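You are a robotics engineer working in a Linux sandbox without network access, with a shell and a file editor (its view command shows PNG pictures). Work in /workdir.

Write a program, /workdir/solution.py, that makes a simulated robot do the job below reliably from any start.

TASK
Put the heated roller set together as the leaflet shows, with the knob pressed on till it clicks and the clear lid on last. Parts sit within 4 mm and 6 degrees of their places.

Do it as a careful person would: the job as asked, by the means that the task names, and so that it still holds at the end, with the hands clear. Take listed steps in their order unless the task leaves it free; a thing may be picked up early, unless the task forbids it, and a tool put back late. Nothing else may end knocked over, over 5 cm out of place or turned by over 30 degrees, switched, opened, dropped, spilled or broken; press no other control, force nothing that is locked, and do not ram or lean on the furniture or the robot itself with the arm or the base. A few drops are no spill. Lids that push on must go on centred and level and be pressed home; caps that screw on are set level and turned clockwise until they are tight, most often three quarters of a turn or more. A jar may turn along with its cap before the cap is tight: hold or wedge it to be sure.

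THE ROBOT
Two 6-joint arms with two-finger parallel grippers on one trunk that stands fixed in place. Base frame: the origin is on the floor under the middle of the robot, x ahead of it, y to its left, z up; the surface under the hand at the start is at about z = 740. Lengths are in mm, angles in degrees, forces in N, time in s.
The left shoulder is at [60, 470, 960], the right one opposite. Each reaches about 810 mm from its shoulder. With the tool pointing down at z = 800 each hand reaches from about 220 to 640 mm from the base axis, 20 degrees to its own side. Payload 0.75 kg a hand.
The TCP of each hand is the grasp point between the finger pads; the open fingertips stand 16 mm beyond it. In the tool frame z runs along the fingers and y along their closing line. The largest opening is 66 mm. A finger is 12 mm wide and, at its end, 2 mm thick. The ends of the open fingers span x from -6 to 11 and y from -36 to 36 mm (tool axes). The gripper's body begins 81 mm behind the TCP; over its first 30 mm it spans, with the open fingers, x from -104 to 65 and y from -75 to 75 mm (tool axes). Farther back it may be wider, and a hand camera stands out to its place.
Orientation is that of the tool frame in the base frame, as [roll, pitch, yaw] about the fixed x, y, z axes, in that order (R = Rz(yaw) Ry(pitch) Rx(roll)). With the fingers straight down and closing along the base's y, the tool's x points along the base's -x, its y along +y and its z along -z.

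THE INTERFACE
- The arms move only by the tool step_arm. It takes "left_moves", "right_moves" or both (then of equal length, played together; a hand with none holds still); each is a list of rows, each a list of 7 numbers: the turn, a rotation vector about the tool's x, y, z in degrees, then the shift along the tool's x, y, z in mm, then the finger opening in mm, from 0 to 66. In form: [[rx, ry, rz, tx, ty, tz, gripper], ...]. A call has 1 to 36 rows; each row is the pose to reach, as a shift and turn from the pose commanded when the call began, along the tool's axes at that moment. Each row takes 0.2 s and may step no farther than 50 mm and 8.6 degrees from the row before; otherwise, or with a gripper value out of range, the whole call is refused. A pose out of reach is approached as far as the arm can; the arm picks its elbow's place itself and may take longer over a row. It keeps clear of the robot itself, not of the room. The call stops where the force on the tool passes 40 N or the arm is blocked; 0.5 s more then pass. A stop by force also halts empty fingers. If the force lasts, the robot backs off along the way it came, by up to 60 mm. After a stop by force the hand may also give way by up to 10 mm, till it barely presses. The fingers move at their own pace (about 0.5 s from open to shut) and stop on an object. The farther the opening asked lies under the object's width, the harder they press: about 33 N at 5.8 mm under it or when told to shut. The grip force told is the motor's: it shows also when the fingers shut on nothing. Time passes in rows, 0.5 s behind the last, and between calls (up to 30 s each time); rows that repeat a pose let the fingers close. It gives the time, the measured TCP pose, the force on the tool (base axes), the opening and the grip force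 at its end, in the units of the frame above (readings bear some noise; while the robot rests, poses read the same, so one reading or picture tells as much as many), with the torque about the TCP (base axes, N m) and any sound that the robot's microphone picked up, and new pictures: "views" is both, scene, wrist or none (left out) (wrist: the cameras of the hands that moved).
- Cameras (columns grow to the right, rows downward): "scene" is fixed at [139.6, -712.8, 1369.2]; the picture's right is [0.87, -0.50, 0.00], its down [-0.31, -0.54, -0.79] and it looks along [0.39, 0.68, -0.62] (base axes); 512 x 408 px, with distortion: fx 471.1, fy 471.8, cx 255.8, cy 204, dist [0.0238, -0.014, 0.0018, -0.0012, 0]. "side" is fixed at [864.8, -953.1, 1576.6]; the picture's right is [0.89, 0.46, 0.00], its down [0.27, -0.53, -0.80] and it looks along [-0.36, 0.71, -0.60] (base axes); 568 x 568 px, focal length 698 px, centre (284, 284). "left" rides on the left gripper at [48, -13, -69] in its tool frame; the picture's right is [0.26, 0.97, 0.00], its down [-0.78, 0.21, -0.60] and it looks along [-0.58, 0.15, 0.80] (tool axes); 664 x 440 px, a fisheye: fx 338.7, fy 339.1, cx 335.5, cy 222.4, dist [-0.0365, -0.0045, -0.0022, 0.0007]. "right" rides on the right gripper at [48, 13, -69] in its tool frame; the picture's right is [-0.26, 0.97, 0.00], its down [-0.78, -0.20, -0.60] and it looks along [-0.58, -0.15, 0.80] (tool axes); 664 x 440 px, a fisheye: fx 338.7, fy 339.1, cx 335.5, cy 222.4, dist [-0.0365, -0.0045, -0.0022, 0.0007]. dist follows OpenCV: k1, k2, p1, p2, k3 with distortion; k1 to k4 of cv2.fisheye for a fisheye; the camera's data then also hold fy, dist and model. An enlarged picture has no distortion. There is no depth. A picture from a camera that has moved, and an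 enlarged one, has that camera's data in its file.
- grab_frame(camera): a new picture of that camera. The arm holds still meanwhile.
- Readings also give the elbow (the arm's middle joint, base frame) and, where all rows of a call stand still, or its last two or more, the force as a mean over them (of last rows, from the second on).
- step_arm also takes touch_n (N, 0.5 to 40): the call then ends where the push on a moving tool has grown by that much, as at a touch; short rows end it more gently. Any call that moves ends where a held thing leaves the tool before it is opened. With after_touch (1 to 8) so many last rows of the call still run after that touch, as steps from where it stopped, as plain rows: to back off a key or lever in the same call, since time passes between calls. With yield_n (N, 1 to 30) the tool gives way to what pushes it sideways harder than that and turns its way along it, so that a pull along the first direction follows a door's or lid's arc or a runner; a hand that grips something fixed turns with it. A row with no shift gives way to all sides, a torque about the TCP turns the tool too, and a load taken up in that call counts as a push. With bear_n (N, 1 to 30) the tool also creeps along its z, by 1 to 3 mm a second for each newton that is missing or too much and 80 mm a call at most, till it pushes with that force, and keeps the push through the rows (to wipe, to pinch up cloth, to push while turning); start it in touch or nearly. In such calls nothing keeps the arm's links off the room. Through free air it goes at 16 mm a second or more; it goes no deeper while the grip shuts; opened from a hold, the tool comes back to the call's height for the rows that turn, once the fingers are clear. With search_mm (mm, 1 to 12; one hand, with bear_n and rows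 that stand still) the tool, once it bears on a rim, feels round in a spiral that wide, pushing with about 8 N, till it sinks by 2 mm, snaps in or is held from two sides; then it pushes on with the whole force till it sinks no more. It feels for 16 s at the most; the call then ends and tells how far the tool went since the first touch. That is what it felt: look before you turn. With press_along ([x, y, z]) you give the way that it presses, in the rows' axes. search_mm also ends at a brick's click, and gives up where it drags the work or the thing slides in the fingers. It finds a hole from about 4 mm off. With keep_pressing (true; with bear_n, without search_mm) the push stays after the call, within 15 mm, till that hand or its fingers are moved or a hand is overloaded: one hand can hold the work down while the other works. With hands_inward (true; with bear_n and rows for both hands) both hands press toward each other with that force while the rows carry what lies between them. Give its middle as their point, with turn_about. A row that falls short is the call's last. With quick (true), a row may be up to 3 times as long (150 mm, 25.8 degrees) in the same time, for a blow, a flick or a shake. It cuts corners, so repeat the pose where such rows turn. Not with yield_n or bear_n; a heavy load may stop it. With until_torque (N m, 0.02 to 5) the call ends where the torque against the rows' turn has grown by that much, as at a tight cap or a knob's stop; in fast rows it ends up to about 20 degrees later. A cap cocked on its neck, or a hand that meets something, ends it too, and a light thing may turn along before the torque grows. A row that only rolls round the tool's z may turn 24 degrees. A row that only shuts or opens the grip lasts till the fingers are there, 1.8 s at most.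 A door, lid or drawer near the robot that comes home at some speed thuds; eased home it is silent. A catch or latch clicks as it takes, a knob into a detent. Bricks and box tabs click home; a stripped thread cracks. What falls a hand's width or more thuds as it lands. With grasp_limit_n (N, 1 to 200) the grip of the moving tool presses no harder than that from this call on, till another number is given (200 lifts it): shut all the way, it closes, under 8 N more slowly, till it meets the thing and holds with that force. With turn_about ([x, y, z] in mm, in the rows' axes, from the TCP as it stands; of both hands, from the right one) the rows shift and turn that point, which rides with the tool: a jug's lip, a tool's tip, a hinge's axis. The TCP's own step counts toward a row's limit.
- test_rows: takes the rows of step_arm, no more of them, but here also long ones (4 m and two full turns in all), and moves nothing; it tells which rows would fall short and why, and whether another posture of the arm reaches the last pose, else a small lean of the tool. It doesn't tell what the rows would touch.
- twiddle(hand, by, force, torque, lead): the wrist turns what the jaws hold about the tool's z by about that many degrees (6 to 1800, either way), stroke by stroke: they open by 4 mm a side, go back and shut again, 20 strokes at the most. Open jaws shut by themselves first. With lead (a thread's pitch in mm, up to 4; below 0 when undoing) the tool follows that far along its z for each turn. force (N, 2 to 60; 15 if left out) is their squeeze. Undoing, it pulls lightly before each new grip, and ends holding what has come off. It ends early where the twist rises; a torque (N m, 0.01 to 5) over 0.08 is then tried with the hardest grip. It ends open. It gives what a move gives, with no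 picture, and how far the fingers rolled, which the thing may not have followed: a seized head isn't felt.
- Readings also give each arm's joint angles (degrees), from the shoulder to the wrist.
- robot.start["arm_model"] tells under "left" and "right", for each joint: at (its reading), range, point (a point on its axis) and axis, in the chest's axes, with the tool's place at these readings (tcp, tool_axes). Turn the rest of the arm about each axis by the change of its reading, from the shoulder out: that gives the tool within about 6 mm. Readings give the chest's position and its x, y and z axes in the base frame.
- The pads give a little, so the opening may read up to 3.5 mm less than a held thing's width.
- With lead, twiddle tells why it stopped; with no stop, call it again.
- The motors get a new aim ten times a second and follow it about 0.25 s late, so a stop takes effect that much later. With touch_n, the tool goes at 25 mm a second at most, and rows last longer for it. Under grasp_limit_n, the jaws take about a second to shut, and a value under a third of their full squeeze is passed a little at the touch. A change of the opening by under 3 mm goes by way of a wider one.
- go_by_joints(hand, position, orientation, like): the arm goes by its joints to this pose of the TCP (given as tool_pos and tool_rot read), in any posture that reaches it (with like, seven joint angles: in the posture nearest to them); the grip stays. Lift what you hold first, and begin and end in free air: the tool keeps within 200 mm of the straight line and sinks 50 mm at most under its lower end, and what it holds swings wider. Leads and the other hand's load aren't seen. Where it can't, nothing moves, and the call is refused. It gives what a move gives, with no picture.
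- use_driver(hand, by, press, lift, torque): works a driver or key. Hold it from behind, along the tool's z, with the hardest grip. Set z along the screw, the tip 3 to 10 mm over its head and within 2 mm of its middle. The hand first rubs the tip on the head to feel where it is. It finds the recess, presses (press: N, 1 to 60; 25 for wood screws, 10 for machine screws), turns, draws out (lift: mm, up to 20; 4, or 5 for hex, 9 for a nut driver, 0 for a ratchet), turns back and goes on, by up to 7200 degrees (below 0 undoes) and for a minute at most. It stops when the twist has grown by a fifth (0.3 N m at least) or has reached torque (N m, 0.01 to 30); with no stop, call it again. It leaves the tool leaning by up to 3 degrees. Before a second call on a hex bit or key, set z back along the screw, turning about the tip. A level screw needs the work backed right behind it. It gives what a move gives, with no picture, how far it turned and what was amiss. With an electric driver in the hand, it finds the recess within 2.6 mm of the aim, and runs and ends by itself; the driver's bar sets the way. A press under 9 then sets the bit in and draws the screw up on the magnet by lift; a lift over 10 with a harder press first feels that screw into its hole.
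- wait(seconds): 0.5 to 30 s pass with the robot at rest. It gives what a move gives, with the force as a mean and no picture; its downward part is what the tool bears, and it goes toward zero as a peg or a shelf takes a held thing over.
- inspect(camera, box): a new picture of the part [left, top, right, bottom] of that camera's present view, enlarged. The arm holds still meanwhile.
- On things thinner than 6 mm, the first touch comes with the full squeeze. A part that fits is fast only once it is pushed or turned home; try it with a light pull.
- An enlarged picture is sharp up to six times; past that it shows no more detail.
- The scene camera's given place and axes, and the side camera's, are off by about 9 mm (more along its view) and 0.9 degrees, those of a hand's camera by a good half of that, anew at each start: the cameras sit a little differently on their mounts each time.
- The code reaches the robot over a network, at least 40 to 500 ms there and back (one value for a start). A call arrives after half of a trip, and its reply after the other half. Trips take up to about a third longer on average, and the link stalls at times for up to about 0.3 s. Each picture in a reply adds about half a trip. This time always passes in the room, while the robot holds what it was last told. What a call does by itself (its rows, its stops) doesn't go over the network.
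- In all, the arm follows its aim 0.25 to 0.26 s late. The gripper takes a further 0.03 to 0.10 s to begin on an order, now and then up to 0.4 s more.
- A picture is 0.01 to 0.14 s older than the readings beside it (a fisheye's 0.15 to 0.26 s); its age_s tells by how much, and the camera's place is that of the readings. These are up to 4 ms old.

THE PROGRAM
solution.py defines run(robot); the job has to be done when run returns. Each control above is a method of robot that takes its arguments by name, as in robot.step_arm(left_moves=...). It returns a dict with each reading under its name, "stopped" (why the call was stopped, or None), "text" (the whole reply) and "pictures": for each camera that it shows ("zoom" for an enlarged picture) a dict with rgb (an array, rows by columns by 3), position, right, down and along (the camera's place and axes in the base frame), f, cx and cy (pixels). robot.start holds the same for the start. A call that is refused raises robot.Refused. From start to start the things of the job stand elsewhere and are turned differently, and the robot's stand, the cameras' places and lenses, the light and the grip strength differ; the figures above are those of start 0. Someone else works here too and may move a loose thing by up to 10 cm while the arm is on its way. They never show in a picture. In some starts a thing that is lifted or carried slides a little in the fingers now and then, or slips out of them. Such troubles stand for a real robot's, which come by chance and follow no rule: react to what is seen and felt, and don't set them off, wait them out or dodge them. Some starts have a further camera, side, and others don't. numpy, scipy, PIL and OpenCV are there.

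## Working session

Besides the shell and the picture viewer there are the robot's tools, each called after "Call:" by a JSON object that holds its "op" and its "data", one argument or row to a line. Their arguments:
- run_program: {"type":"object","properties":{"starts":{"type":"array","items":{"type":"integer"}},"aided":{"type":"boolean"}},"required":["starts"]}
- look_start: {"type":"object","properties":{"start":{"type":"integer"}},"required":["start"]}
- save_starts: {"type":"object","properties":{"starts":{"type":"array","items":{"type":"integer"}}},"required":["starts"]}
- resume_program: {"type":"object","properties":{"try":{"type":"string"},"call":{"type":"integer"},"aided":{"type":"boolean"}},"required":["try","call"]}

Start 0 reads:
clock: 0.0
left_tool_pos: [346.7, 68.0, 973.7]
left_tool_rot: [179.0, -0.8, 179.7]
left_force: [-0.1, 0.0, 0.6]
left_moment: [0.02, -0.02, -0.01]
left_gripper_width: 65.9
left_finger_force: 0.1
left_joint angles: [54.5, 29.3, 0.0, 64.3, 0.0, 87.7, 54.2]
left_elbow: [175.1, 308.2, 1192.0]
right_tool_pos: [358.4, -214.5, 1060.8]
right_tool_rot: [-179.3, -0.8, -179.7]
right_force: [-0.2, -1.1, 0.3]
right_moment: [0.0, 0.05, 0.0]
right_gripper_width: 65.9
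right_finger_force: 0.0
right_joint angles: [40.6, 7.3, 0.0, 80.7, 0.0, 93.1, 40.3]
right_elbow: [134.2, -407.0, 1250.1]
chest position: [-0.2, 0.1, 960.0]
chest axes: [[1.0, 0.0, 0.0], [0.0, 1.0, 0.0], [0.0, 0.0, 1.0]]
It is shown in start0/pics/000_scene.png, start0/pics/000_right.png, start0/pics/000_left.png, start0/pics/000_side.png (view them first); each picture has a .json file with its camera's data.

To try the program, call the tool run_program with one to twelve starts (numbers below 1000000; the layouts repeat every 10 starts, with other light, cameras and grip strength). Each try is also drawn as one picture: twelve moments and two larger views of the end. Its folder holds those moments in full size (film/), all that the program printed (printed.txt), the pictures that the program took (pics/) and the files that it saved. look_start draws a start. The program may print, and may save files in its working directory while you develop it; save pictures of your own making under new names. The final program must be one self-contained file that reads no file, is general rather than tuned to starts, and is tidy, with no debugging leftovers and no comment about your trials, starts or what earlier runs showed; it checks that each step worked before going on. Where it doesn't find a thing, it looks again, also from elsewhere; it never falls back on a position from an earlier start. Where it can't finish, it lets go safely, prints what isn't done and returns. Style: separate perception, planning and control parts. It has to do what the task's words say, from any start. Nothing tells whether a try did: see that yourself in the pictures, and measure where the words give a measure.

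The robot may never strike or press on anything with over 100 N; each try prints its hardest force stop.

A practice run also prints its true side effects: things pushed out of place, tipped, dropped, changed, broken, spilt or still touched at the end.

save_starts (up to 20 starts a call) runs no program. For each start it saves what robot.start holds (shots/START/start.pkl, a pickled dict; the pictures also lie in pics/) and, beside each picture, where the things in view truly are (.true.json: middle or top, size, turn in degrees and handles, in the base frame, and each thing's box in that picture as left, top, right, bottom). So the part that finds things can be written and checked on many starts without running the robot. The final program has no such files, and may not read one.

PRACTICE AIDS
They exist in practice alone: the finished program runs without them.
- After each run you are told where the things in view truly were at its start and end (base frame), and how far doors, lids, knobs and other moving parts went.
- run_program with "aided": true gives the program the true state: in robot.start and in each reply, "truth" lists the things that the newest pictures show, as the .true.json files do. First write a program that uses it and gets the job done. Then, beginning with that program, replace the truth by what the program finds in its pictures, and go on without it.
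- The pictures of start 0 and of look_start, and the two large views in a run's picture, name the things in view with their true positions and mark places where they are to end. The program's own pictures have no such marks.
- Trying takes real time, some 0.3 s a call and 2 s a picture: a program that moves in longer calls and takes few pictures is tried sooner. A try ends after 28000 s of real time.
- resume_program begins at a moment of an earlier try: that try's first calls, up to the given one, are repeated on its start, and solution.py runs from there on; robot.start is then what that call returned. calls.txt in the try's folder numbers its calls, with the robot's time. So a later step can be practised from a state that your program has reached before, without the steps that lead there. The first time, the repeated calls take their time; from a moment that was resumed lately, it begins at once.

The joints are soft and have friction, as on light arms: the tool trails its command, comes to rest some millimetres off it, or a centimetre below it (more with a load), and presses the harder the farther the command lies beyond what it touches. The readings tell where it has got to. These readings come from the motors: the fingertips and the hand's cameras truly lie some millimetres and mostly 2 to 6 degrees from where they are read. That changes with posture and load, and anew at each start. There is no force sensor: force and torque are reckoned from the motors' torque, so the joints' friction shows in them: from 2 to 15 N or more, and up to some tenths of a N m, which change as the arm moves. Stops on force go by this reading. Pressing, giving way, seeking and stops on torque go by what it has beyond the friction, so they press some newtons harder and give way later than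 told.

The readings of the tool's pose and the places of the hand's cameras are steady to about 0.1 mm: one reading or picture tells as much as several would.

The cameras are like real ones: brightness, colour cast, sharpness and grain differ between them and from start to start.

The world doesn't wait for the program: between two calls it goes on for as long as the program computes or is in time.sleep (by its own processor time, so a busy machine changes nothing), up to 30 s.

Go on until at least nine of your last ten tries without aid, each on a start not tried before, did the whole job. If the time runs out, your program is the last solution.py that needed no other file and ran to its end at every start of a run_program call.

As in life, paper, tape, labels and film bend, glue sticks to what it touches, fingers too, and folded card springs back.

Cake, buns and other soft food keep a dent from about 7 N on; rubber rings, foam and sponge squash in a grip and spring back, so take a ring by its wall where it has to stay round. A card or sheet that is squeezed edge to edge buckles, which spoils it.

```bash
cd /workdir; ls -laR . | head -50; for f in start0/pics/*.json; do echo $f; cat $f; echo; done; nproc; python3 -c "import cv2, scipy, numpy; print(cv2.__version__, scipy.__version__, numpy.__version__)"
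```

```text
.:
total 16
drwxr-xr-x  4 agent agent 4096 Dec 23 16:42 .
drwxr-xr-x 22 root  root  4096 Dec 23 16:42 ..
drwxr-xr-x  2 agent agent 4096 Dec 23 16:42 pics
drwxr-xr-x  3 agent agent 4096 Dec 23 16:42 start0

./pics:
total 8
drwxr-xr-x 2 agent agent 4096 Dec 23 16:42 .
drwxr-xr-x 4 agent agent 4096 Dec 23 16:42 ..

./start0:
total 12
drwxr-xr-x 3 agent agent 4096 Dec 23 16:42 .
drwxr-xr-x 4 agent agent 4096 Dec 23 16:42 ..
drwxr-xr-x 2 agent agent 4096 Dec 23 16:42 pics

./start0/pics:
total 1612
drwxr-xr-x 2 agent agent   4096 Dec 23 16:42 .
drwxr-xr-x 3 agent agent   4096 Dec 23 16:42 ..
-rw-r--r-- 1 agent agent    272 Jan  1  1970 000_left.json
-rw-r--r-- 1 agent agent 427193 Jan  1  1970 000_left.png
-rw-r--r-- 1 agent agent    277 Jan  1  1970 000_right.json
-rw-r--r-- 1 agent agent 398856 Jan  1  1970 000_right.png
-rw-r--r-- 1 agent agent    275 Jan  1  1970 000_scene.json
-rw-r--r-- 1 agent agent 322719 Jan  1  1970 000_scene.png
-rw-r--r-- 1 agent agent    196 Jan  1  1970 000_side.json
-rw-r--r-- 1 agent agent 469627 Jan  1  1970 000_side.png
start0/pics/000_left.json
{"position": [299.9, 55.1, 1044.1], "right": [-0.2507, 0.9678, 0.0202], "down": [0.7846, 0.1909, 0.5898], "along": [0.567, 0.1637, -0.8072], "f": 338.7, "cx": 335.5, "cy": 222.4, "fy": 339.1, "dist": [-0.0365, -0.0045, -0.0022, 0.0007], "model": "fisheye", "age_s": 0.219}
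start0/pics/000_right.json
{"position": [310.3, -200.5, 1130.4], "right": [0.2513, 0.9678, -0.0166], "down": [0.7849, -0.1937, 0.5886], "along": [0.5664, -0.1609, -0.8082], "f": 338.7, "cx": 335.5, "cy": 222.4, "fy": 339.1, "dist": [-0.0365, -0.0045, -0.0022, 0.0007], "model": "fisheye", "age_s": 0.182}
start0/pics/000_scene.json
{"position": [139.6, -712.8, 1369.2], "right": [0.8685, -0.4957, 0.0], "down": [-0.3064, -0.5368, -0.7861], "along": [0.3897, 0.6827, -0.6181], "f": 471.1, "cx": 255.8, "cy": 204.0, "fy": 471.8, "dist": [0.0238, -0.014, 0.0018, -0.0012, 0], "model": "radial", "age_s": 0.095}
start0/pics/000_side.json
{"position": [864.8, -953.1, 1576.6], "right": [0.8904, 0.4552, 0.0], "down": [0.2724, -0.5328, -0.8012], "along": [-0.3647, 0.7134, -0.5984], "f": 697.7, "cx": 284.0, "cy": 284.0, "age_s": 0.107}
2
4.12.0 1.16.1 2.3.5
```

View /workdir/start0/pics/000_scene.png

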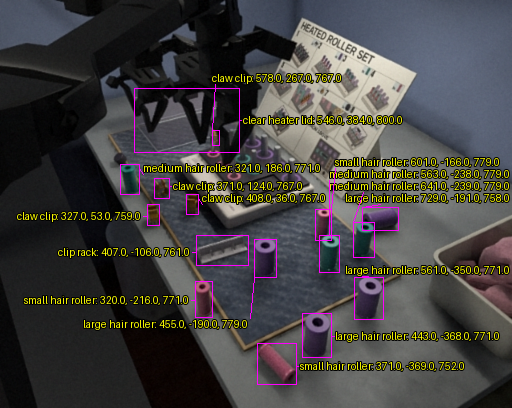

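View /workdir/start0/pics/000_right.png

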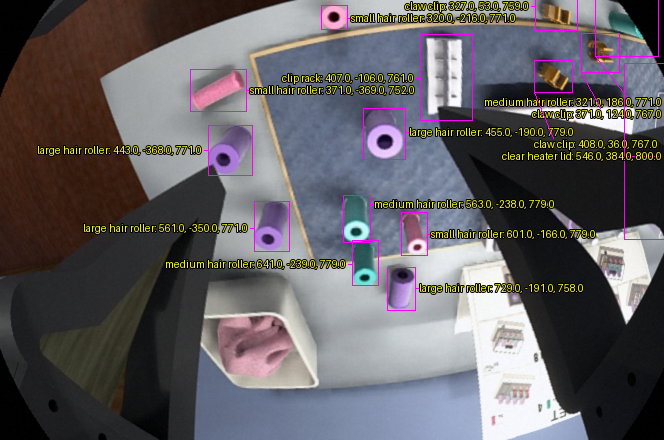

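View /workdir/start0/pics/000_left.png

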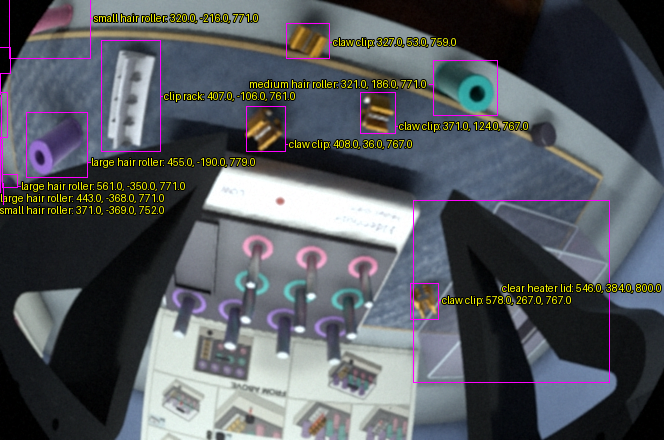

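View /workdir/start0/pics/000_side.png

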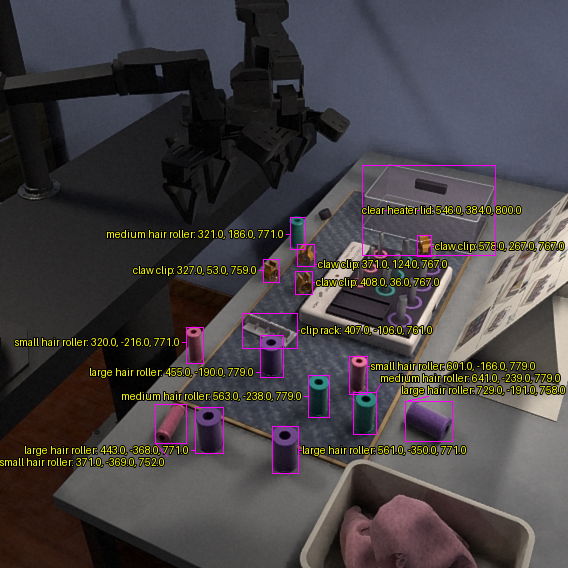

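Call:
{"op": "save_starts", "data": {
  "starts": [0,1,2,3,4,5,6,7,8,9,10,11,12,13,14,15,16,17,18,19]
}}

```text
shots/0: start.pkl, pics/000_scene.true.json, pics/000_right.true.json, pics/000_left.true.json, pics/000_side.true.json
shots/1: start.pkl, pics/000_scene.true.json, pics/000_right.true.json, pics/000_left.true.json, pics/000_side.true.json
shots/2: start.pkl, pics/000_scene.true.json, pics/000_right.true.json, pics/000_left.true.json, pics/000_side.true.json
shots/3: start.pkl, pics/000_scene.true.json, pics/000_right.true.json, pics/000_left.true.json, pics/000_side.true.json
shots/4: start.pkl, pics/000_scene.true.json, pics/000_right.true.json, pics/000_left.true.json, pics/000_side.true.json
shots/5: start.pkl, pics/000_scene.true.json, pics/000_right.true.json, pics/000_left.true.json, pics/000_side.true.json
shots/6: start.pkl, pics/000_scene.true.json, pics/000_right.true.json, pics/000_left.true.json, pics/000_side.true.json
shots/7: start.pkl, pics/000_scene.true.json, pics/000_right.true.json, pics/000_left.true.json, pics/000_side.true.json
shots/8: start.pkl, pics/000_scene.true.json, pics/000_right.true.json, pics/000_left.true.json, pics/000_side.true.json
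shots/9: start.pkl, pics/000_scene.true.json, pics/000_right.true.json, pics/000_left.true.json, pics/000_side.true.json
shots/10: start.pkl, pics/000_scene.true.json, pics/000_right.true.json, pics/000_left.true.json, pics/000_side.true.json
shots/11: start.pkl, pics/000_scene.true.json, pics/000_right.true.json, pics/000_left.true.json, pics/000_side.true.json
shots/12: start.pkl, pics/000_scene.true.json, pics/000_right.true.json, pics/000_left.true.json, pics/000_side.true.json
shots/13: start.pkl, pics/000_scene.true.json, pics/000_right.true.json, pics/000_left.true.json, pics/000_side.true.json
shots/14: start.pkl, pics/000_scene.true.json, pics/000_right.true.json, pics/000_left.true.json, pics/000_side.true.json
shots/15: start.pkl, pics/000_scene.true.json, pics/000_right.true.json, pics/000_left.true.json, pics/000_side.true.json
shots/16: start.pkl, pics/000_scene.true.json, pics/000_right.true.json, pics/000_left.true.json, pics/000_side.true.json
shots/17: start.pkl, pics/000_scene.true.json, pics/000_right.true.json, pics/000_left.true.json, pics/000_side.true.json
shots/18: start.pkl, pics/000_scene.true.json, pics/000_right.true.json, pics/000_left.true.json, pics/000_side.true.json
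shots/19: start.pkl, pics/000_scene.true.json, pics/000_right.true.json, pics/000_left.true.json, pics/000_side.true.json
```

```bash
cd /workdir; ls shots/0/pics; cat shots/0/pics/000_side.true.json; echo; cat shots/0/pics/000_left.true.json; echo; python3 -c "
import pickle
s=pickle.load(open('shots/0/start.pkl','rb'))
for k,v in s.items():
    if k=='pictures':
        for c,p in v.items(): print(c,{a:(b if a!='rgb' else b.shape) for a,b in p.items()})
    else: print(k,':',v)
"
```

```text
000_left.json
000_left.png
000_left.true.json
000_right.json
000_right.png
000_right.true.json
000_scene.json
000_scene.png
000_scene.true.json
000_side.json
000_side.png
000_side.true.json
{"time_s": 0.0, "things": [{"name": "large hair roller", "centre": [561.0, -350.0, 771.0], "size": [38.0, 36.0, 62.0], "yaw": -102.0, "tilt": 0, "foot_top_z": [740.0, 802.0], "box": [272, 426, 298, 473]}, {"name": "large hair roller", "centre": [729.0, -191.0, 758.0], "size": [38.0, 36.0, 62.0], "yaw": -101.0, "tilt": 90, "foot_top_z": [732.0, 784.0], "box": [405, 401, 452, 441]}, {"name": "large hair roller", "centre": [455.0, -190.0, 779.0], "size": [38.0, 36.0, 62.0], "yaw": -10.0, "tilt": 0, "foot_top_z": [748.0, 810.0], "box": [260, 335, 283, 377]}, {"name": "large hair roller", "centre": [443.0, -368.0, 771.0], "size": [38.0, 36.0, 62.0], "yaw": 4.0, "tilt": 0, "foot_top_z": [740.0, 802.0], "box": [195, 407, 223, 453]}, {"name": "medium hair roller", "centre": [641.0, -239.0, 779.0], "size": [32.0, 30.0, 62.0], "yaw": -177.0, "tilt": 0, "foot_top_z": [748.0, 810.0], "box": [353, 392, 376, 434]}, {"name": "medium hair roller", "centre": [321.0, 186.0, 771.0], "size": [32.0, 30.0, 62.0], "yaw": 23.0, "tilt": 0, "foot_top_z": [740.0, 802.0], "box": [290, 217, 305, 249]}, {"name": "medium hair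 roller", "centre": [563.0, -238.0, 779.0], "size": [32.0, 30.0, 62.0], "yaw": 49.0, "tilt": 0, "foot_top_z": [748.0, 810.0], "box": [308, 375, 329, 417]}, {"name": "small hair roller", "centre": [320.0, -216.0, 771.0], "size": [25.0, 24.0, 62.0], "yaw": -49.0, "tilt": 0, "foot_top_z": [740.0, 802.0], "box": [186, 327, 203, 363]}, {"name": "small hair roller", "centre": [371.0, -369.0, 752.0], "size": [25.0, 24.0, 62.0], "yaw": 10.0, "tilt": 90, "foot_top_z": [740.0, 764.0], "box": [155, 404, 186, 443]}, {"name": "small hair roller", "centre": [601.0, -166.0, 779.0], "size": [25.0, 24.0, 62.0], "yaw": -5.0, "tilt": 0, "foot_top_z": [748.0, 810.0], "box": [349, 356, 367, 394]}, {"name": "clip rack", "centre": [407.0, -106.0, 761.0], "size": [41.0, 92.0, 26.0], "yaw": -96.0, "tilt": 0, "foot_top_z": [748.0, 774.0], "box": [242, 313, 297, 348]}, {"name": "claw clip", "centre": [371.0, 124.0, 767.0], "size": [30.0, 18.0, 38.0], "yaw": 3.0, "tilt": 0, "foot_top_z": [748.0, 786.0], "box": [297, 244, 314, 266]}, {"name": "claw clip", "centre": [327.0, 53.0, 759.0], "size": [30.0, 18.0, 38.0], "yaw": -104.0, "tilt": 0, "foot_top_z": [740.0, 778.0], "box": [263, 259, 279, 282]}, {"name": "claw clip", "centre": [578.0, 267.0, 767.0], "size": [30.0, 18.0, 38.0], "yaw": 130.0, "tilt": 0, "foot_top_z": [748.0, 786.0], "box": [417, 235, 431, 256]}, {"name": "claw clip", "centre": [408.0, 36.0, 767.0], "size": [30.0, 18.0, 38.0], "yaw": -127.0, "tilt": 0, "foot_top_z": [748.0, 786.0], "box": [295, 271, 312, 294]}, {"name": "clear heater lid", "centre": [546.0, 384.0, 800.0], "size": [246.0, 166.0, 104.0], "yaw": -179.0, "tilt": 0, "foot_top_z": [748.0, 852.0], "box": [362, 165, 495, 255]}]}
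{"time_s": 0.0, "things": [{"name": "large hair roller", "centre": [561.0, -350.0, 771.0], "size": [38.0, 36.0, 62.0], "yaw": -102.0, "tilt": 0, "foot_top_z": [740.0, 802.0], "box": [2, 174, 17, 187]}, {"name": "large hair roller", "centre": [729.0, -191.0, 758.0], "size": [38.0, 36.0, 62.0], "yaw": -101.0, "tilt": 90, "foot_top_z": [732.0, 784.0]}, {"name": "large hair roller", "centre": [455.0, -190.0, 779.0], "size": [38.0, 36.0, 62.0], "yaw": -10.0, "tilt": 0, "foot_top_z": [748.0, 810.0], "box": [26, 112, 87, 177]}, {"name": "large hair roller", "centre": [443.0, -368.0, 771.0], "size": [38.0, 36.0, 62.0], "yaw": 4.0, "tilt": 0, "foot_top_z": [740.0, 802.0], "box": [-19, 92, 7, 137]}, {"name": "medium hair roller", "centre": [641.0, -239.0, 779.0], "size": [32.0, 30.0, 62.0], "yaw": -177.0, "tilt": 0, "foot_top_z": [748.0, 810.0]}, {"name": "medium hair roller", "centre": [321.0, 186.0, 771.0], "size": [32.0, 30.0, 62.0], "yaw": 23.0, "tilt": 0, "foot_top_z": [740.0, 802.0], "box": [433, 60, 497, 115]}, {"name": "medium hair roller", "centre": [563.0, -238.0, 779.0], "size": [32.0, 30.0, 62.0], "yaw": 49.0, "tilt": 0, "foot_top_z": [748.0, 810.0]}, {"name": "small hair roller", "centre": [320.0, -216.0, 771.0], "size": [25.0, 24.0, 62.0], "yaw": -49.0, "tilt": 0, "foot_top_z": [740.0, 802.0], "box": [9, -25, 90, 58]}, {"name": "small hair roller", "centre": [371.0, -369.0, 752.0], "size": [25.0, 24.0, 62.0], "yaw": 10.0, "tilt": 90, "foot_top_z": [740.0, 764.0], "box": [-4, 47, 10, 73]}, {"name": "small hair roller", "centre": [601.0, -166.0, 779.0], "size": [25.0, 24.0, 62.0], "yaw": -5.0, "tilt": 0, "foot_top_z": [748.0, 810.0]}, {"name": "clip rack", "centre": [407.0, -106.0, 761.0], "size": [41.0, 92.0, 26.0], "yaw": -96.0, "tilt": 0, "foot_top_z": [748.0, 774.0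], "box": [101, 40, 160, 151]}, {"name": "claw clip", "centre": [371.0, 124.0, 767.0], "size": [30.0, 18.0, 38.0], "yaw": 3.0, "tilt": 0, "foot_top_z": [748.0, 786.0], "box": [360, 92, 395, 133]}, {"name": "claw clip", "centre": [327.0, 53.0, 759.0], "size": [30.0, 18.0, 38.0], "yaw": -104.0, "tilt": 0, "foot_top_z": [740.0, 778.0], "box": [286, 23, 329, 58]}, {"name": "claw clip", "centre": [578.0, 267.0, 767.0], "size": [30.0, 18.0, 38.0], "yaw": 130.0, "tilt": 0, "foot_top_z": [748.0, 786.0], "box": [410, 283, 438, 319]}, {"name": "claw clip", "centre": [408.0, 36.0, 767.0], "size": [30.0, 18.0, 38.0], "yaw": -127.0, "tilt": 0, "foot_top_z": [748.0, 786.0], "box": [246, 106, 285, 151]}, {"name": "clear heater lid", "centre": [546.0, 384.0, 800.0], "size": [246.0, 166.0, 104.0], "yaw": -179.0, "tilt": 0, "foot_top_z": [748.0, 852.0], "box": [413, 200, 609, 382]}]}
stopped : None
text : clock: 0.0
left_tool_pos: [346.7, 68.0, 973.7]
left_tool_rot: [179.0, -0.8, 179.7]
left_force: [-0.1, 0.0, 0.6]
left_moment: [0.02, -0.02, -0.01]
left_gripper_width: 65.9
left_finger_force: 0.1
left_joint angles: [54.5, 29.3, 0.0, 64.3, 0.0, 87.7, 54.2]
left_elbow: [175.1, 308.2, 1192.0]
right_tool_pos: [358.4, -214.5, 1060.8]
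right_tool_rot: [-179.3, -0.8, -179.7]
right_force: [-0.2, -1.1, 0.3]
right_moment: [0.0, 0.05, 0.0]
right_gripper_width: 65.9
right_finger_force: 0.0
right_joint angles: [40.6, 7.3, 0.0, 80.7, 0.0, 93.1, 40.3]
right_elbow: [134.2, -407.0, 1250.1]
chest position: [-0.2, 0.1, 960.0]
chest axes: [[1.0, 0.0, 0.0], [0.0, 1.0, 0.0], [0.0, 0.0, 1.0]]
clock : 0.0
left_tool_pos : [346.7, 68.0, 973.7]
left_tool_rot : [179.0, -0.8, 179.7]
left_force : [-0.1, 0.0, 0.6]
left_moment : [0.02, -0.02, -0.01]
left_gripper_width : 65.9
left_finger_force : 0.1
left_joint angles : [54.5, 29.3, 0.0, 64.3, 0.0, 87.7, 54.2]
left_elbow : [175.1, 308.2, 1192.0]
right_tool_pos : [358.4, -214.5, 1060.8]
right_tool_rot : [-179.3, -0.8, -179.7]
right_force : [-0.2, -1.1, 0.3]
right_moment : [0.0, 0.05, 0.0]
right_gripper_width : 65.9
right_finger_force : 0.0
right_joint angles : [40.6, 7.3, 0.0, 80.7, 0.0, 93.1, 40.3]
right_elbow : [134.2, -407.0, 1250.1]
chest position : [-0.2, 0.1, 960.0]
chest axes : [[1.0, 0.0, 0.0], [0.0, 1.0, 0.0], [0.0, 0.0, 1.0]]
scene {'position': array([ 139.6, -712.8, 1369.2]), 'right': array([ 0.8685, -0.4957,  0.    ]), 'down': array([-0.3064, -0.5368, -0.7861]), 'along': array([ 0.3897,  0.6827, -0.6181]), 'f': 471.1, 'cx': 255.8, 'cy': 204.0, 'fy': 471.8, 'dist': array([ 0.0238, -0.014 ,  0.0018, -0.0012,  0.    ]), 'model': 'radial', 'age_s': 0.095, 'rgb': (408, 512, 3)}
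right {'position': array([ 310.3, -200.5, 1130.4]), 'right': array([ 0.2513,  0.9678, -0.0166]), 'down': array([ 0.7849, -0.1937,  0.5886]), 'along': array([ 0.5664, -0.1609, -0.8082]), 'f': 338.7, 'cx': 335.5, 'cy': 222.4, 'fy': 339.1, 'dist': array([-0.0365, -0.0045, -0.0022,  0.0007]), 'model': 'fisheye', 'age_s': 0.182, 'rgb': (440, 664, 3)}
left {'position': array([ 299.9,   55.1, 1044.1]), 'right': array([-0.2507,  0.9678,  0.0202]), 'down': array([0.7846, 0.1909, 0.5898]), 'along': array([ 0.567 ,  0.1637, -0.8072]), 'f': 338.7, 'cx': 335.5, 'cy': 222.4, 'fy': 339.1, 'dist': array([-0.0365, -0.0045, -0.0022,  0.0007]), 'model': 'fisheye', 'age_s': 0.219, 'rgb': (440, 664, 3)}
side {'position': array([ 864.8, -953.1, 1576.6]), 'right': array([0.8904, 0.4552, 0.    ]), 'down': array([ 0.2724, -0.5328, -0.8012]), 'along': array([-0.3647,  0.7134, -0.5984]), 'f': 697.7, 'cx': 284.0, 'cy': 284.0, 'age_s': 0.107, 'rgb': (568, 568, 3)}
arm_model : {'left': {'at': [54.52, 29.32, 0.0, 64.29, 0.04, 87.7, 54.21], 'range': [[-175.0, 175.0], [-104.0, 70.0], [0.0, 0.0], [2.0, 178.0], [-175.0, 175.0], [-105.0, 126.0], [-175.0, 175.0]], 'point': [[60.0, 470.0, -48.0], [60.0, 470.0, 0.0], [60.0, 470.0, 0.0], [175.4, 308.1, 232.4], [291.3, 145.5, 219.8], [349.2, 64.3, 213.5], [347.7, 66.2, 108.8]], 'axis': [[0.0, 0.0, -1.0], [0.8143, 0.5804, 0.0], [0.0, 0.0, 0.0], [0.8143, 0.5804, 0.0], [-0.5793, 0.8127, 0.063], [0.8143, 0.5804, -0.0006], [0.0138, -0.0183, 0.9997]], 'slides': [False, False, False, False, False, False, False], 'tcp': [346.5, 67.9, 13.8], 'tool_axes': [[-0.9999, 0.0044, 0.0131], [0.0047, 0.9998, 0.0182], [-0.013, 0.0183, -0.9997]]}, 'right': {'at': [40.62, 7.27, 0.0, 80.71, -0.03, 93.12, 40.25], 'range': [[-175.0, 175.0], [-104.0, 70.0], [0.0, 0.0], [2.0, 178.0], [-175.0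, 175.0], [-105.0, 126.0], [-175.0, 175.0]], 'point': [[60.0, -470.0, -48.1], [60.0, -470.0, 0.0], [60.0, -470.0, 0.0], [133.6, -406.8, 290.1], [285.4, -276.7, 297.1], [361.2, -211.6, 300.6], [359.7, -213.0, 195.9]], 'axis': [[0.0, 0.0, 1.0], [-0.651, 0.759, 0.0], [0.0, 0.0, 0.0], [-0.651, 0.759, 0.0], [0.7586, 0.6506, 0.0353], [-0.651, 0.7591, -0.0005], [-0.0143, -0.0129, -0.9998]], 'slides': [False, False, False, False, False, False, False], 'tcp': [358.4, -214.2, 100.9], 'tool_axes': [[-0.9999, -0.0055, 0.0136], [-0.0057, 0.9999, -0.0128], [-0.0135, -0.0129, -0.9998]]}}
```

```bash
cd /workdir; mkdir -p dev; cat > dev/mont.py <<'E'
import sys,cv2,numpy as np
def mont(files,out,cols=2,scale=1.0):
    ims=[cv2.imread(f) if isinstance(f,str) else f for f in files]
    ims=[cv2.resize(i,None,fx=scale,fy=scale,interpolation=cv2.INTER_CUBIC if scale>1 else cv2.INTER_AREA) for i in ims]
    h=max(i.shape[0] for i in ims); w=max(i.shape[1] for i in ims)
    rows=(len(ims)+cols-1)//cols
    M=np.zeros((rows*h,cols*w,3),np.uint8)
    for k,i in enumerate(ims):
        M[(k//cols)*h:(k//cols)*h+i.shape[0],(k%cols)*w:(k%cols)*w+i.shape[1]]=i
    cv2.imwrite(out,M)
if __name__=='__main__':
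    mont(sys.argv[4:],sys.argv[1],int(sys.argv[2]),float(sys.argv[3]))
E
python3 dev/mont.py dev/m.png 3 1 shots/[1-9]/pics/000_side.png
python3 - <<'E'
import json,glob,pickle
for s in range(20):
    d={}
    for f in glob.glob(f'shots/{s}/pics/*.true.json'):
        for t in json.load(open(f))['things']:
            d[(t['name'],tuple(t['centre']))]=t
    st=pickle.load(open(f'shots/{s}/start.pkl','rb'))
    print('START',s,st['chest position'],st['left_tool_pos'],st['right_tool_pos'],list(st['pictures']), st['arm_model']['left']['point'][1])
    if s<11:
      for k in sorted(d):
        t=d[k]; print('  ',t['name'],t['centre'],t['yaw'],t['tilt'],t['foot_top_z'], t['size'] if s==0 or 'roller' not in t['name'] and 'claw' not in t['name'] else '')
E
```

```text
START 0 [-0.2, 0.1, 960.0] [346.7, 68.0, 973.7] [358.4, -214.5, 1060.8] ['scene', 'right', 'left', 'side'] [60.0, 470.0, 0.0]
   claw clip [327.0, 53.0, 759.0] -104.0 0 [740.0, 778.0] [30.0, 18.0, 38.0]
   claw clip [371.0, 124.0, 767.0] 3.0 0 [748.0, 786.0] [30.0, 18.0, 38.0]
   claw clip [408.0, 36.0, 767.0] -127.0 0 [748.0, 786.0] [30.0, 18.0, 38.0]
   claw clip [578.0, 267.0, 767.0] 130.0 0 [748.0, 786.0] [30.0, 18.0, 38.0]
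   clear heater lid [546.0, 384.0, 800.0] -179.0 0 [748.0, 852.0] [246.0, 166.0, 104.0]
   clip rack [407.0, -106.0, 761.0] -96.0 0 [748.0, 774.0] [41.0, 92.0, 26.0]
   large hair roller [443.0, -368.0, 771.0] 4.0 0 [740.0, 802.0] [38.0, 36.0, 62.0]
   large hair roller [455.0, -190.0, 779.0] -10.0 0 [748.0, 810.0] [38.0, 36.0, 62.0]
   large hair roller [561.0, -350.0, 771.0] -102.0 0 [740.0, 802.0] [38.0, 36.0, 62.0]
   large hair roller [729.0, -191.0, 758.0] -101.0 90 [732.0, 784.0] [38.0, 36.0, 62.0]
   medium hair roller [321.0, 186.0, 771.0] 23.0 0 [740.0, 802.0] [32.0, 30.0, 62.0]
   medium hair roller [563.0, -238.0, 779.0] 49.0 0 [748.0, 810.0] [32.0, 30.0, 62.0]
   medium hair roller [641.0, -239.0, 779.0] -177.0 0 [748.0, 810.0] [32.0, 30.0, 62.0]
   small hair roller [320.0, -216.0, 771.0] -49.0 0 [740.0, 802.0] [25.0, 24.0, 62.0]
   small hair roller [371.0, -369.0, 752.0] 10.0 90 [740.0, 764.0] [25.0, 24.0, 62.0]
   small hair roller [601.0, -166.0, 779.0] -5.0 0 [748.0, 810.0] [25.0, 24.0, 62.0]
START 1 [-0.0, -0.0, 960.2] [389.3, 149.4, 974.4] [381.6, -262.7, 1036.5] ['scene', 'right', 'left', 'side'] [60.0, 470.0, 0.0]
   claw clip [307.0, -18.0, 749.0] 91.0 90 [740.0, 758.0] 
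   claw clip [310.0, 127.0, 759.0] 67.0 0 [740.0, 778.0] 
   claw clip [321.0, 296.0, 759.0] -11.0 0 [740.0, 778.0] 
   claw clip [374.0, 137.0, 767.0] -107.0 0 [748.0, 786.0] 
   clear heater lid [550.0, 375.0, 800.0] -64.0 0 [748.0, 852.0] [246.0, 166.0, 104.0]
   clip rack [397.0, 36.0, 761.0] 165.0 0 [748.0, 774.0] [41.0, 92.0, 26.0]
   large hair roller [366.0, -304.0, 779.0] -31.0 0 [748.0, 810.0] 
   large hair roller [399.0, -125.0, 779.0] -85.0 0 [748.0, 810.0] 
   large hair roller [600.0, -100.0, 779.0] 134.0 0 [748.0, 810.0] 
   large hair roller [726.0, -199.0, 758.0] -92.0 90 [732.0, 784.0] 
   medium hair roller [426.0, -352.0, 771.0] -17.0 0 [740.0, 802.0] 
   medium hair roller [584.0, -296.0, 779.0] 22.0 0 [748.0, 810.0] 
   medium hair roller [613.0, -371.0, 771.0] 151.0 0 [740.0, 802.0] 
   small hair roller [306.0, -101.0, 752.0] -87.0 90 [735.0, 769.0] 
   small hair roller [368.0, -366.0, 771.0] 24.0 0 [740.0, 802.0] 
   small hair roller [444.0, -249.0, 779.0] 7.0 0 [748.0, 810.0] 
START 2 [-0.1, 0.1, 959.8] [341.1, 92.4, 1029.7] [352.5, -224.5, 1021.6] ['scene', 'right', 'left', 'side'] [60.0, 470.0, 0.0]
   claw clip [303.0, 377.0, 759.0] 80.0 0 [740.0, 778.0] 
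   claw clip [311.0, -64.0, 759.0] 60.0 0 [740.0, 778.0] 
   claw clip [321.0, 67.0, 759.0] 3.0 0 [740.0, 778.0] 
   claw clip [353.0, 14.0, 767.0] 134.0 0 [748.0, 786.0] 
   clear heater lid [567.0, 429.0, 800.0] -105.0 0 [748.0, 852.0] [246.0, 166.0, 104.0]
   clip rack [344.0, 157.0, 761.0] -102.0 0 [748.0, 774.0] [41.0, 92.0, 26.0]
   large hair roller [315.0, -124.0, 771.0] 48.0 0 [740.0, 802.0] 
   large hair roller [328.0, -348.0, 771.0] -53.0 0 [740.0, 802.0] 
   large hair roller [397.0, -127.0, 779.0] -47.0 0 [748.0, 810.0] 
   large hair roller [518.0, -157.0, 779.0] 168.0 0 [748.0, 810.0] 
   medium hair roller [500.0, -234.0, 779.0] 34.0 0 [748.0, 810.0] 
   medium hair roller [561.0, -386.0, 771.0] 136.0 0 [740.0, 802.0] 
   medium hair roller [639.0, -198.0, 779.0] -106.0 0 [748.0, 810.0] 
   small hair roller [389.0, -352.0, 771.0] -138.0 0 [740.0, 802.0] 
   small hair roller [507.0, -101.0, 779.0] -144.0 0 [748.0, 810.0] 
   small hair roller [605.0, -270.0, 779.0] 73.0 0 [748.0, 810.0] 
START 3 [-0.0, 0.2, 960.0] [326.6, 136.3, 1043.6] [333.1, -115.0, 1023.8] ['scene', 'right', 'left', 'side'] [60.0, 470.0, 0.0]
   claw clip [312.0, 425.0, 759.0] -149.0 0 [740.0, 778.0] 
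   claw clip [314.0, -92.0, 759.0] -146.0 0 [740.0, 778.0] 
   claw clip [321.0, 123.0, 759.0] -100.0 0 [740.0, 778.0] 
   claw clip [374.0, 422.0, 767.0] 81.0 0 [748.0, 786.0] 
   clear heater lid [545.0, 338.0, 800.0] 0.0 0 [748.0, 852.0] [246.0, 166.0, 104.0]
   clip rack [383.0, -17.0, 761.0] 0.0 0 [748.0, 774.0] [41.0, 92.0, 26.0]
   large hair roller [316.0, -263.0, 771.0] 28.0 0 [740.0, 802.0] 
   large hair roller [393.0, 101.0, 779.0] 172.0 0 [748.0, 810.0] 
   large hair roller [517.0, -262.0, 779.0] -57.0 0 [748.0, 810.0] 
   large hair roller [533.0, -378.0, 758.0] -9.0 90 [734.0, 782.0] 
   medium hair roller [322.0, 71.0, 771.0] 79.0 0 [740.0, 802.0] 
   medium hair roller [418.0, -420.0, 771.0] 77.0 0 [740.0, 802.0] 
   medium hair roller [613.0, -317.0, 779.0] 94.0 0 [748.0, 810.0] 
   small hair roller [386.0, -152.0, 779.0] 72.0 0 [748.0, 810.0] 
   small hair roller [425.0, -264.0, 779.0] 26.0 0 [748.0, 810.0] 
   small hair roller [594.0, -227.0, 779.0] 74.0 0 [748.0, 810.0] 
START 4 [0.1, -0.1, 960.1] [341.1, 93.1, 1008.8] [385.1, -265.1, 1066.9] ['scene', 'right', 'left', 'side'] [60.0, 470.0, 0.0]
   claw clip [305.0, 70.0, 749.0] -77.0 90 [740.0, 758.0] 
   claw clip [307.0, 177.0, 749.0] 114.0 90 [740.0, 758.0] 
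   claw clip [312.0, -115.0, 749.0] -104.0 90 [740.0, 758.0] 
   claw clip [352.0, 255.0, 767.0] -14.0 0 [748.0, 786.0] 
   clear heater lid [571.0, 405.0, 799.0] 170.0 3 [740.0, 858.0] [246.0, 166.0, 104.0]
   clip rack [392.0, 37.0, 761.0] -1.0 0 [748.0, 774.0] [41.0, 92.0, 26.0]
   large hair roller [383.0, -361.0, 771.0] -160.0 0 [740.0, 802.0] 
   large hair roller [595.0, -377.0, 771.0] 73.0 0 [740.0, 802.0] 
   large hair roller [596.0, -282.0, 779.0] 13.0 0 [748.0, 810.0] 
   large hair roller [620.0, -170.0, 779.0] -82.0 0 [748.0, 810.0] 
   medium hair roller [314.0, -73.0, 771.0] -45.0 0 [740.0, 802.0] 
   medium hair roller [488.0, -192.0, 779.0] -22.0 0 [748.0, 810.0] 
   medium hair roller [564.0, -172.0, 779.0] 4.0 0 [748.0, 810.0] 
   small hair roller [436.0, -209.0, 779.0] 60.0 0 [748.0, 810.0] 
   small hair roller [443.0, -102.0, 779.0] -149.0 0 [748.0, 810.0] 
   small hair roller [596.0, -92.0, 779.0] -139.0 0 [748.0, 810.0] 
START 5 [0.0, 0.1, 959.8] [367.2, 198.5, 996.8] [373.4, -185.3, 1002.2] ['scene', 'right', 'left', 'side'] [60.0, 470.0, 0.0]
   claw clip [354.0, 395.0, 749.0] -90.0 90 [740.0, 758.0] 
   claw clip [356.0, 280.0, 749.0] -107.0 90 [740.0, 758.0] 
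   claw clip [392.0, -34.0, 767.0] -108.0 0 [748.0, 786.0] 
   claw clip [443.0, 343.0, 767.0] 93.0 0 [748.0, 786.0] 
   clear heater lid [627.0, 309.0, 800.0] 100.0 0 [748.0, 852.0] [246.0, 166.0, 104.0]
   clip rack [387.0, 172.0, 761.0] -96.0 10 [740.0, 782.0] [41.0, 92.0, 26.0]
   large hair roller [352.0, -172.0, 771.0] 122.0 0 [740.0, 802.0] 
   large hair roller [417.0, -91.0, 779.0] -52.0 0 [748.0, 810.0] 
   large hair roller [522.0, -439.0, 771.0] 4.0 0 [740.0, 802.0] 
   large hair roller [699.0, -237.0, 779.0] -14.0 0 [748.0, 810.0] 
   medium hair roller [403.0, -399.0, 771.0] 134.0 0 [740.0, 802.0] 
   medium hair roller [561.0, -253.0, 779.0] 142.0 0 [748.0, 810.0] 
   medium hair roller [667.0, -161.0, 779.0] 52.0 0 [748.0, 810.0] 
   small hair roller [424.0, 110.0, 779.0] 123.0 0 [748.0, 810.0] 
   small hair roller [479.0, -369.0, 779.0] -59.0 0 [748.0, 810.0] 
   small hair roller [539.0, -157.0, 779.0] 131.0 0 [748.0, 810.0] 
START 6 [0.1, 0.1, 960.0] [317.6, 155.5, 1031.9] [330.6, -713.3, 1075.1] ['scene', 'right', 'left', 'side'] [60.0, 470.0, 0.0]
   claw clip [318.0, 155.0, 759.0] -1.0 0 [740.0, 778.0] 
   claw clip [341.0, 96.0, 767.0] -145.0 0 [748.0, 786.0] 
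   claw clip [378.0, 174.0, 767.0] -14.0 0 [748.0, 786.0] 
   claw clip [386.0, 257.0, 767.0] 22.0 0 [748.0, 786.0] 
   clear heater lid [536.0, 386.0, 800.0] -75.0 0 [748.0, 852.0] [246.0, 166.0, 104.0]
   clip rack [338.0, 11.0, 761.0] -124.0 10 [740.0, 782.0] [41.0, 92.0, 26.0]
   large hair roller [466.0, -189.0, 779.0] 179.0 0 [748.0, 810.0] 
   large hair roller [550.0, -351.0, 771.0] -153.0 0 [740.0, 802.0] 
   large hair roller [596.0, -99.0, 779.0] 159.0 0 [748.0, 810.0] 
   large hair roller [634.0, -373.0, 758.0] 4.0 90 [732.0, 784.0] 
   medium hair roller [483.0, -261.0, 779.0] 106.0 0 [748.0, 810.0] 
   medium hair roller [501.0, -423.0, 771.0] -129.0 0 [740.0, 802.0] 
   medium hair roller [639.0, -154.0, 779.0] 22.0 0 [748.0, 810.0] 
   small hair roller [384.0, -67.0, 779.0] -165.0 0 [748.0, 810.0] 
   small hair roller [391.0, -146.0, 779.0] 32.0 0 [748.0, 810.0] 
   small hair roller [580.0, -214.0, 779.0] -84.0 0 [748.0, 810.0] 
START 7 [-0.0, -0.0, 960.1] [342.3, 85.6, 974.1] [381.4, -267.8, 1040.3] ['scene', 'right', 'left', 'side'] [60.0, 470.0, 0.0]
   claw clip [303.0, -23.0, 759.0] 74.0 0 [740.0, 778.0] 
   claw clip [390.0, 338.0, 767.0] -7.0 0 [748.0, 786.0] 
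   claw clip [477.0, -112.0, 767.0] 93.0 0 [748.0, 786.0] 
   claw clip [542.0, -101.0, 767.0] -27.0 0 [748.0, 786.0] 
   clear heater lid [548.0, 362.0, 800.0] -83.0 0 [748.0, 852.0] [246.0, 166.0, 104.0]
   clip rack [383.0, -17.0, 761.0] 0.0 0 [748.0, 774.0] [41.0, 92.0, 26.0]
   large hair roller [435.0, -265.0, 779.0] -62.0 0 [748.0, 810.0] 
   large hair roller [484.0, -176.0, 779.0] -34.0 0 [748.0, 810.0] 
   large hair roller [557.0, -194.0, 779.0] 77.0 0 [748.0, 810.0] 
   large hair roller [723.0, -153.0, 758.0] -82.0 90 [734.0, 782.0] 
   medium hair roller [309.0, -118.0, 771.0] 172.0 0 [740.0, 802.0] 
   medium hair roller [314.0, -346.0, 755.0] 133.0 90 [734.0, 776.0] 
   medium hair roller [537.0, -306.0, 779.0] 135.0 0 [748.0, 810.0] 
   small hair roller [359.0, -111.0, 779.0] -166.0 0 [748.0, 810.0] 
   small hair roller [570.0, -410.0, 771.0] 80.0 0 [740.0, 802.0] 
   small hair roller [627.0, -256.0, 779.0] 19.0 0 [748.0, 810.0] 
START 8 [-0.1, 0.0, 959.9] [334.3, 111.9, 973.9] [376.0, -291.7, 1063.8] ['scene', 'right', 'left', 'side'] [60.0, 470.0, 0.0]
   claw clip [342.0, 434.0, 767.0] 15.0 0 [748.0, 786.0] 
   claw clip [345.0, 286.0, 767.0] -70.0 0 [748.0, 786.0] 
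   claw clip [372.0, 52.0, 767.0] 5.0 0 [748.0, 786.0] 
   claw clip [577.0, 228.0, 767.0] 178.0 0 [748.0, 786.0] 
   clear heater lid [545.0, 338.0, 800.0] 0.0 0 [748.0, 852.0] [246.0, 166.0, 104.0]
   clip rack [368.0, -52.0, 761.0] -109.0 0 [748.0, 774.0] [41.0, 92.0, 26.0]
   large hair roller [410.0, -305.0, 779.0] 86.0 0 [748.0, 810.0] 
   large hair roller [422.0, -370.0, 771.0] -123.0 0 [740.0, 802.0] 
   large hair roller [525.0, -99.0, 779.0] -67.0 0 [748.0, 810.0] 
   large hair roller [651.0, -162.0, 779.0] 70.0 0 [748.0, 810.0] 
   medium hair roller [452.0, -119.0, 779.0] -28.0 0 [748.0, 810.0] 
   medium hair roller [469.0, -216.0, 779.0] 106.0 0 [748.0, 810.0] 
   medium hair roller [564.0, -346.0, 771.0] 154.0 0 [740.0, 802.0] 
   small hair roller [312.0, 74.0, 771.0] -79.0 0 [740.0, 802.0] 
   small hair roller [313.0, -209.0, 771.0] 135.0 0 [740.0, 802.0] 
   small hair roller [573.0, -270.0, 779.0] -177.0 0 [748.0, 810.0] 
START 9 [-0.1, 0.0, 960.2] [385.4, 159.4, 974.5] [323.1, -144.1, 1030.4] ['scene', 'right', 'left', 'side'] [60.0, 470.0, 0.0]
   claw clip [320.0, 221.0, 759.0] 171.0 0 [740.0, 778.0] 
   claw clip [321.0, 391.0, 759.0] 100.0 0 [740.0, 778.0] 
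   claw clip [379.0, 360.0, 767.0] -172.0 0 [748.0, 786.0] 
   claw clip [421.0, 242.0, 767.0] -146.0 0 [748.0, 786.0] 
   clear heater lid [565.0, 356.0, 800.0] -99.0 0 [748.0, 852.0] [246.0, 166.0, 104.0]
   clip rack [372.0, 63.0, 761.0] -110.0 0 [748.0, 774.0] [41.0, 92.0, 26.0]
   large hair roller [314.0, -259.0, 771.0] -6.0 0 [740.0, 802.0] 
   large hair roller [430.0, -126.0, 779.0] -117.0 0 [748.0, 810.0] 
   large hair roller [585.0, -221.0, 779.0] 13.0 0 [748.0, 810.0] 
   large hair roller [587.0, -280.0, 779.0] 13.0 0 [748.0, 810.0] 
   medium hair roller [328.0, -358.0, 771.0] -67.0 0 [740.0, 802.0] 
   medium hair roller [407.0, -51.0, 779.0] 96.0 0 [748.0, 810.0] 
   medium hair roller [435.0, -352.0, 771.0] 146.0 0 [740.0, 802.0] 
   small hair roller [323.0, -3.0, 771.0] -176.0 0 [740.0, 802.0] 
   small hair roller [500.0, -296.0, 779.0] 151.0 0 [748.0, 810.0] 
   small hair roller [514.0, -112.0, 779.0] -6.0 0 [748.0, 810.0] 
START 10 [-0.1, -0.2, 960.0] [282.0, 66.2, 1060.6] [397.2, -208.9, 974.9] ['scene', 'right', 'left', 'side'] [60.0, 470.0, 0.0]
   claw clip [327.0, 53.0, 759.0] -104.0 0 [740.0, 778.0] 
   claw clip [371.0, 124.0, 767.0] 3.0 0 [748.0, 786.0] 
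   claw clip [408.0, 36.0, 767.0] -127.0 0 [748.0, 786.0] 
   claw clip [578.0, 267.0, 767.0] 130.0 0 [748.0, 786.0] 
   clear heater lid [546.0, 384.0, 800.0] -179.0 0 [748.0, 852.0] [246.0, 166.0, 104.0]
   clip rack [407.0, -106.0, 761.0] -96.0 0 [748.0, 774.0] [41.0, 92.0, 26.0]
   large hair roller [443.0, -368.0, 771.0] 4.0 0 [740.0, 802.0] 
   large hair roller [455.0, -190.0, 779.0] -10.0 0 [748.0, 810.0] 
   large hair roller [561.0, -350.0, 771.0] -102.0 0 [740.0, 802.0] 
   large hair roller [729.0, -191.0, 758.0] -101.0 90 [732.0, 784.0] 
   medium hair roller [321.0, 186.0, 771.0] 23.0 0 [740.0, 802.0] 
   medium hair roller [563.0, -238.0, 779.0] 49.0 0 [748.0, 810.0] 
   medium hair roller [641.0, -239.0, 779.0] -177.0 0 [748.0, 810.0] 
   small hair roller [320.0, -216.0, 771.0] -49.0 0 [740.0, 802.0] 
   small hair roller [371.0, -369.0, 752.0] 10.0 90 [740.0, 764.0] 
   small hair roller [601.0, -166.0, 779.0] -5.0 0 [748.0, 810.0] 
START 11 [-0.1, 0.0, 960.0] [345.5, 71.8, 1004.7] [356.6, -217.8, 1036.0] ['scene', 'right', 'left', 'side'] [60.0, 470.0, 0.0]
START 12 [0.0, 0.1, 960.0] [338.9, 98.2, 974.7] [335.6, -249.4, 1043.4] ['scene', 'right', 'left', 'side'] [60.0, 470.0, 0.0]
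START 13 [0.0, -0.1, 959.9] [310.4, 170.7, 1067.0] [257.3, -131.3, 1098.8] ['scene', 'right', 'left', 'side'] [60.0, 470.0, 0.0]
START 14 [-0.0, 0.1, 960.1] [344.4, 78.8, 995.5] [307.2, -175.8, 1102.6] ['scene', 'right', 'left', 'side'] [60.0, 470.0, 0.0]
START 15 [0.1, 0.0, 960.0] [369.8, 193.6, 1017.4] [334.7, -110.2, 974.9] ['scene', 'right', 'left', 'side'] [60.0, 470.0, 0.0]
START 16 [-0.0, -0.1, 960.0] [381.9, 167.3, 974.5] [383.8, -162.4, 974.9] ['scene', 'right', 'left', 'side'] [60.0, 470.0, 0.0]
START 17 [-0.2, -0.1, 959.9] [343.5, 81.7, 1009.3] [314.9, -160.2, 1068.0] ['scene', 'right', 'left', 'side'] [60.0, 470.0, 0.0]
START 18 [0.0, 0.0, 960.1] [340.0, 94.6, 1009.0] [358.8, -213.4, 1018.5] ['scene', 'right', 'left', 'side'] [60.0, 470.0, 0.0]
START 19 [0.1, -0.1, 959.9] [327.6, 133.4, 1007.4] [262.7, -122.3, 1092.6] ['scene', 'right', 'left', 'side'] [60.0, 470.0, 0.0]
```

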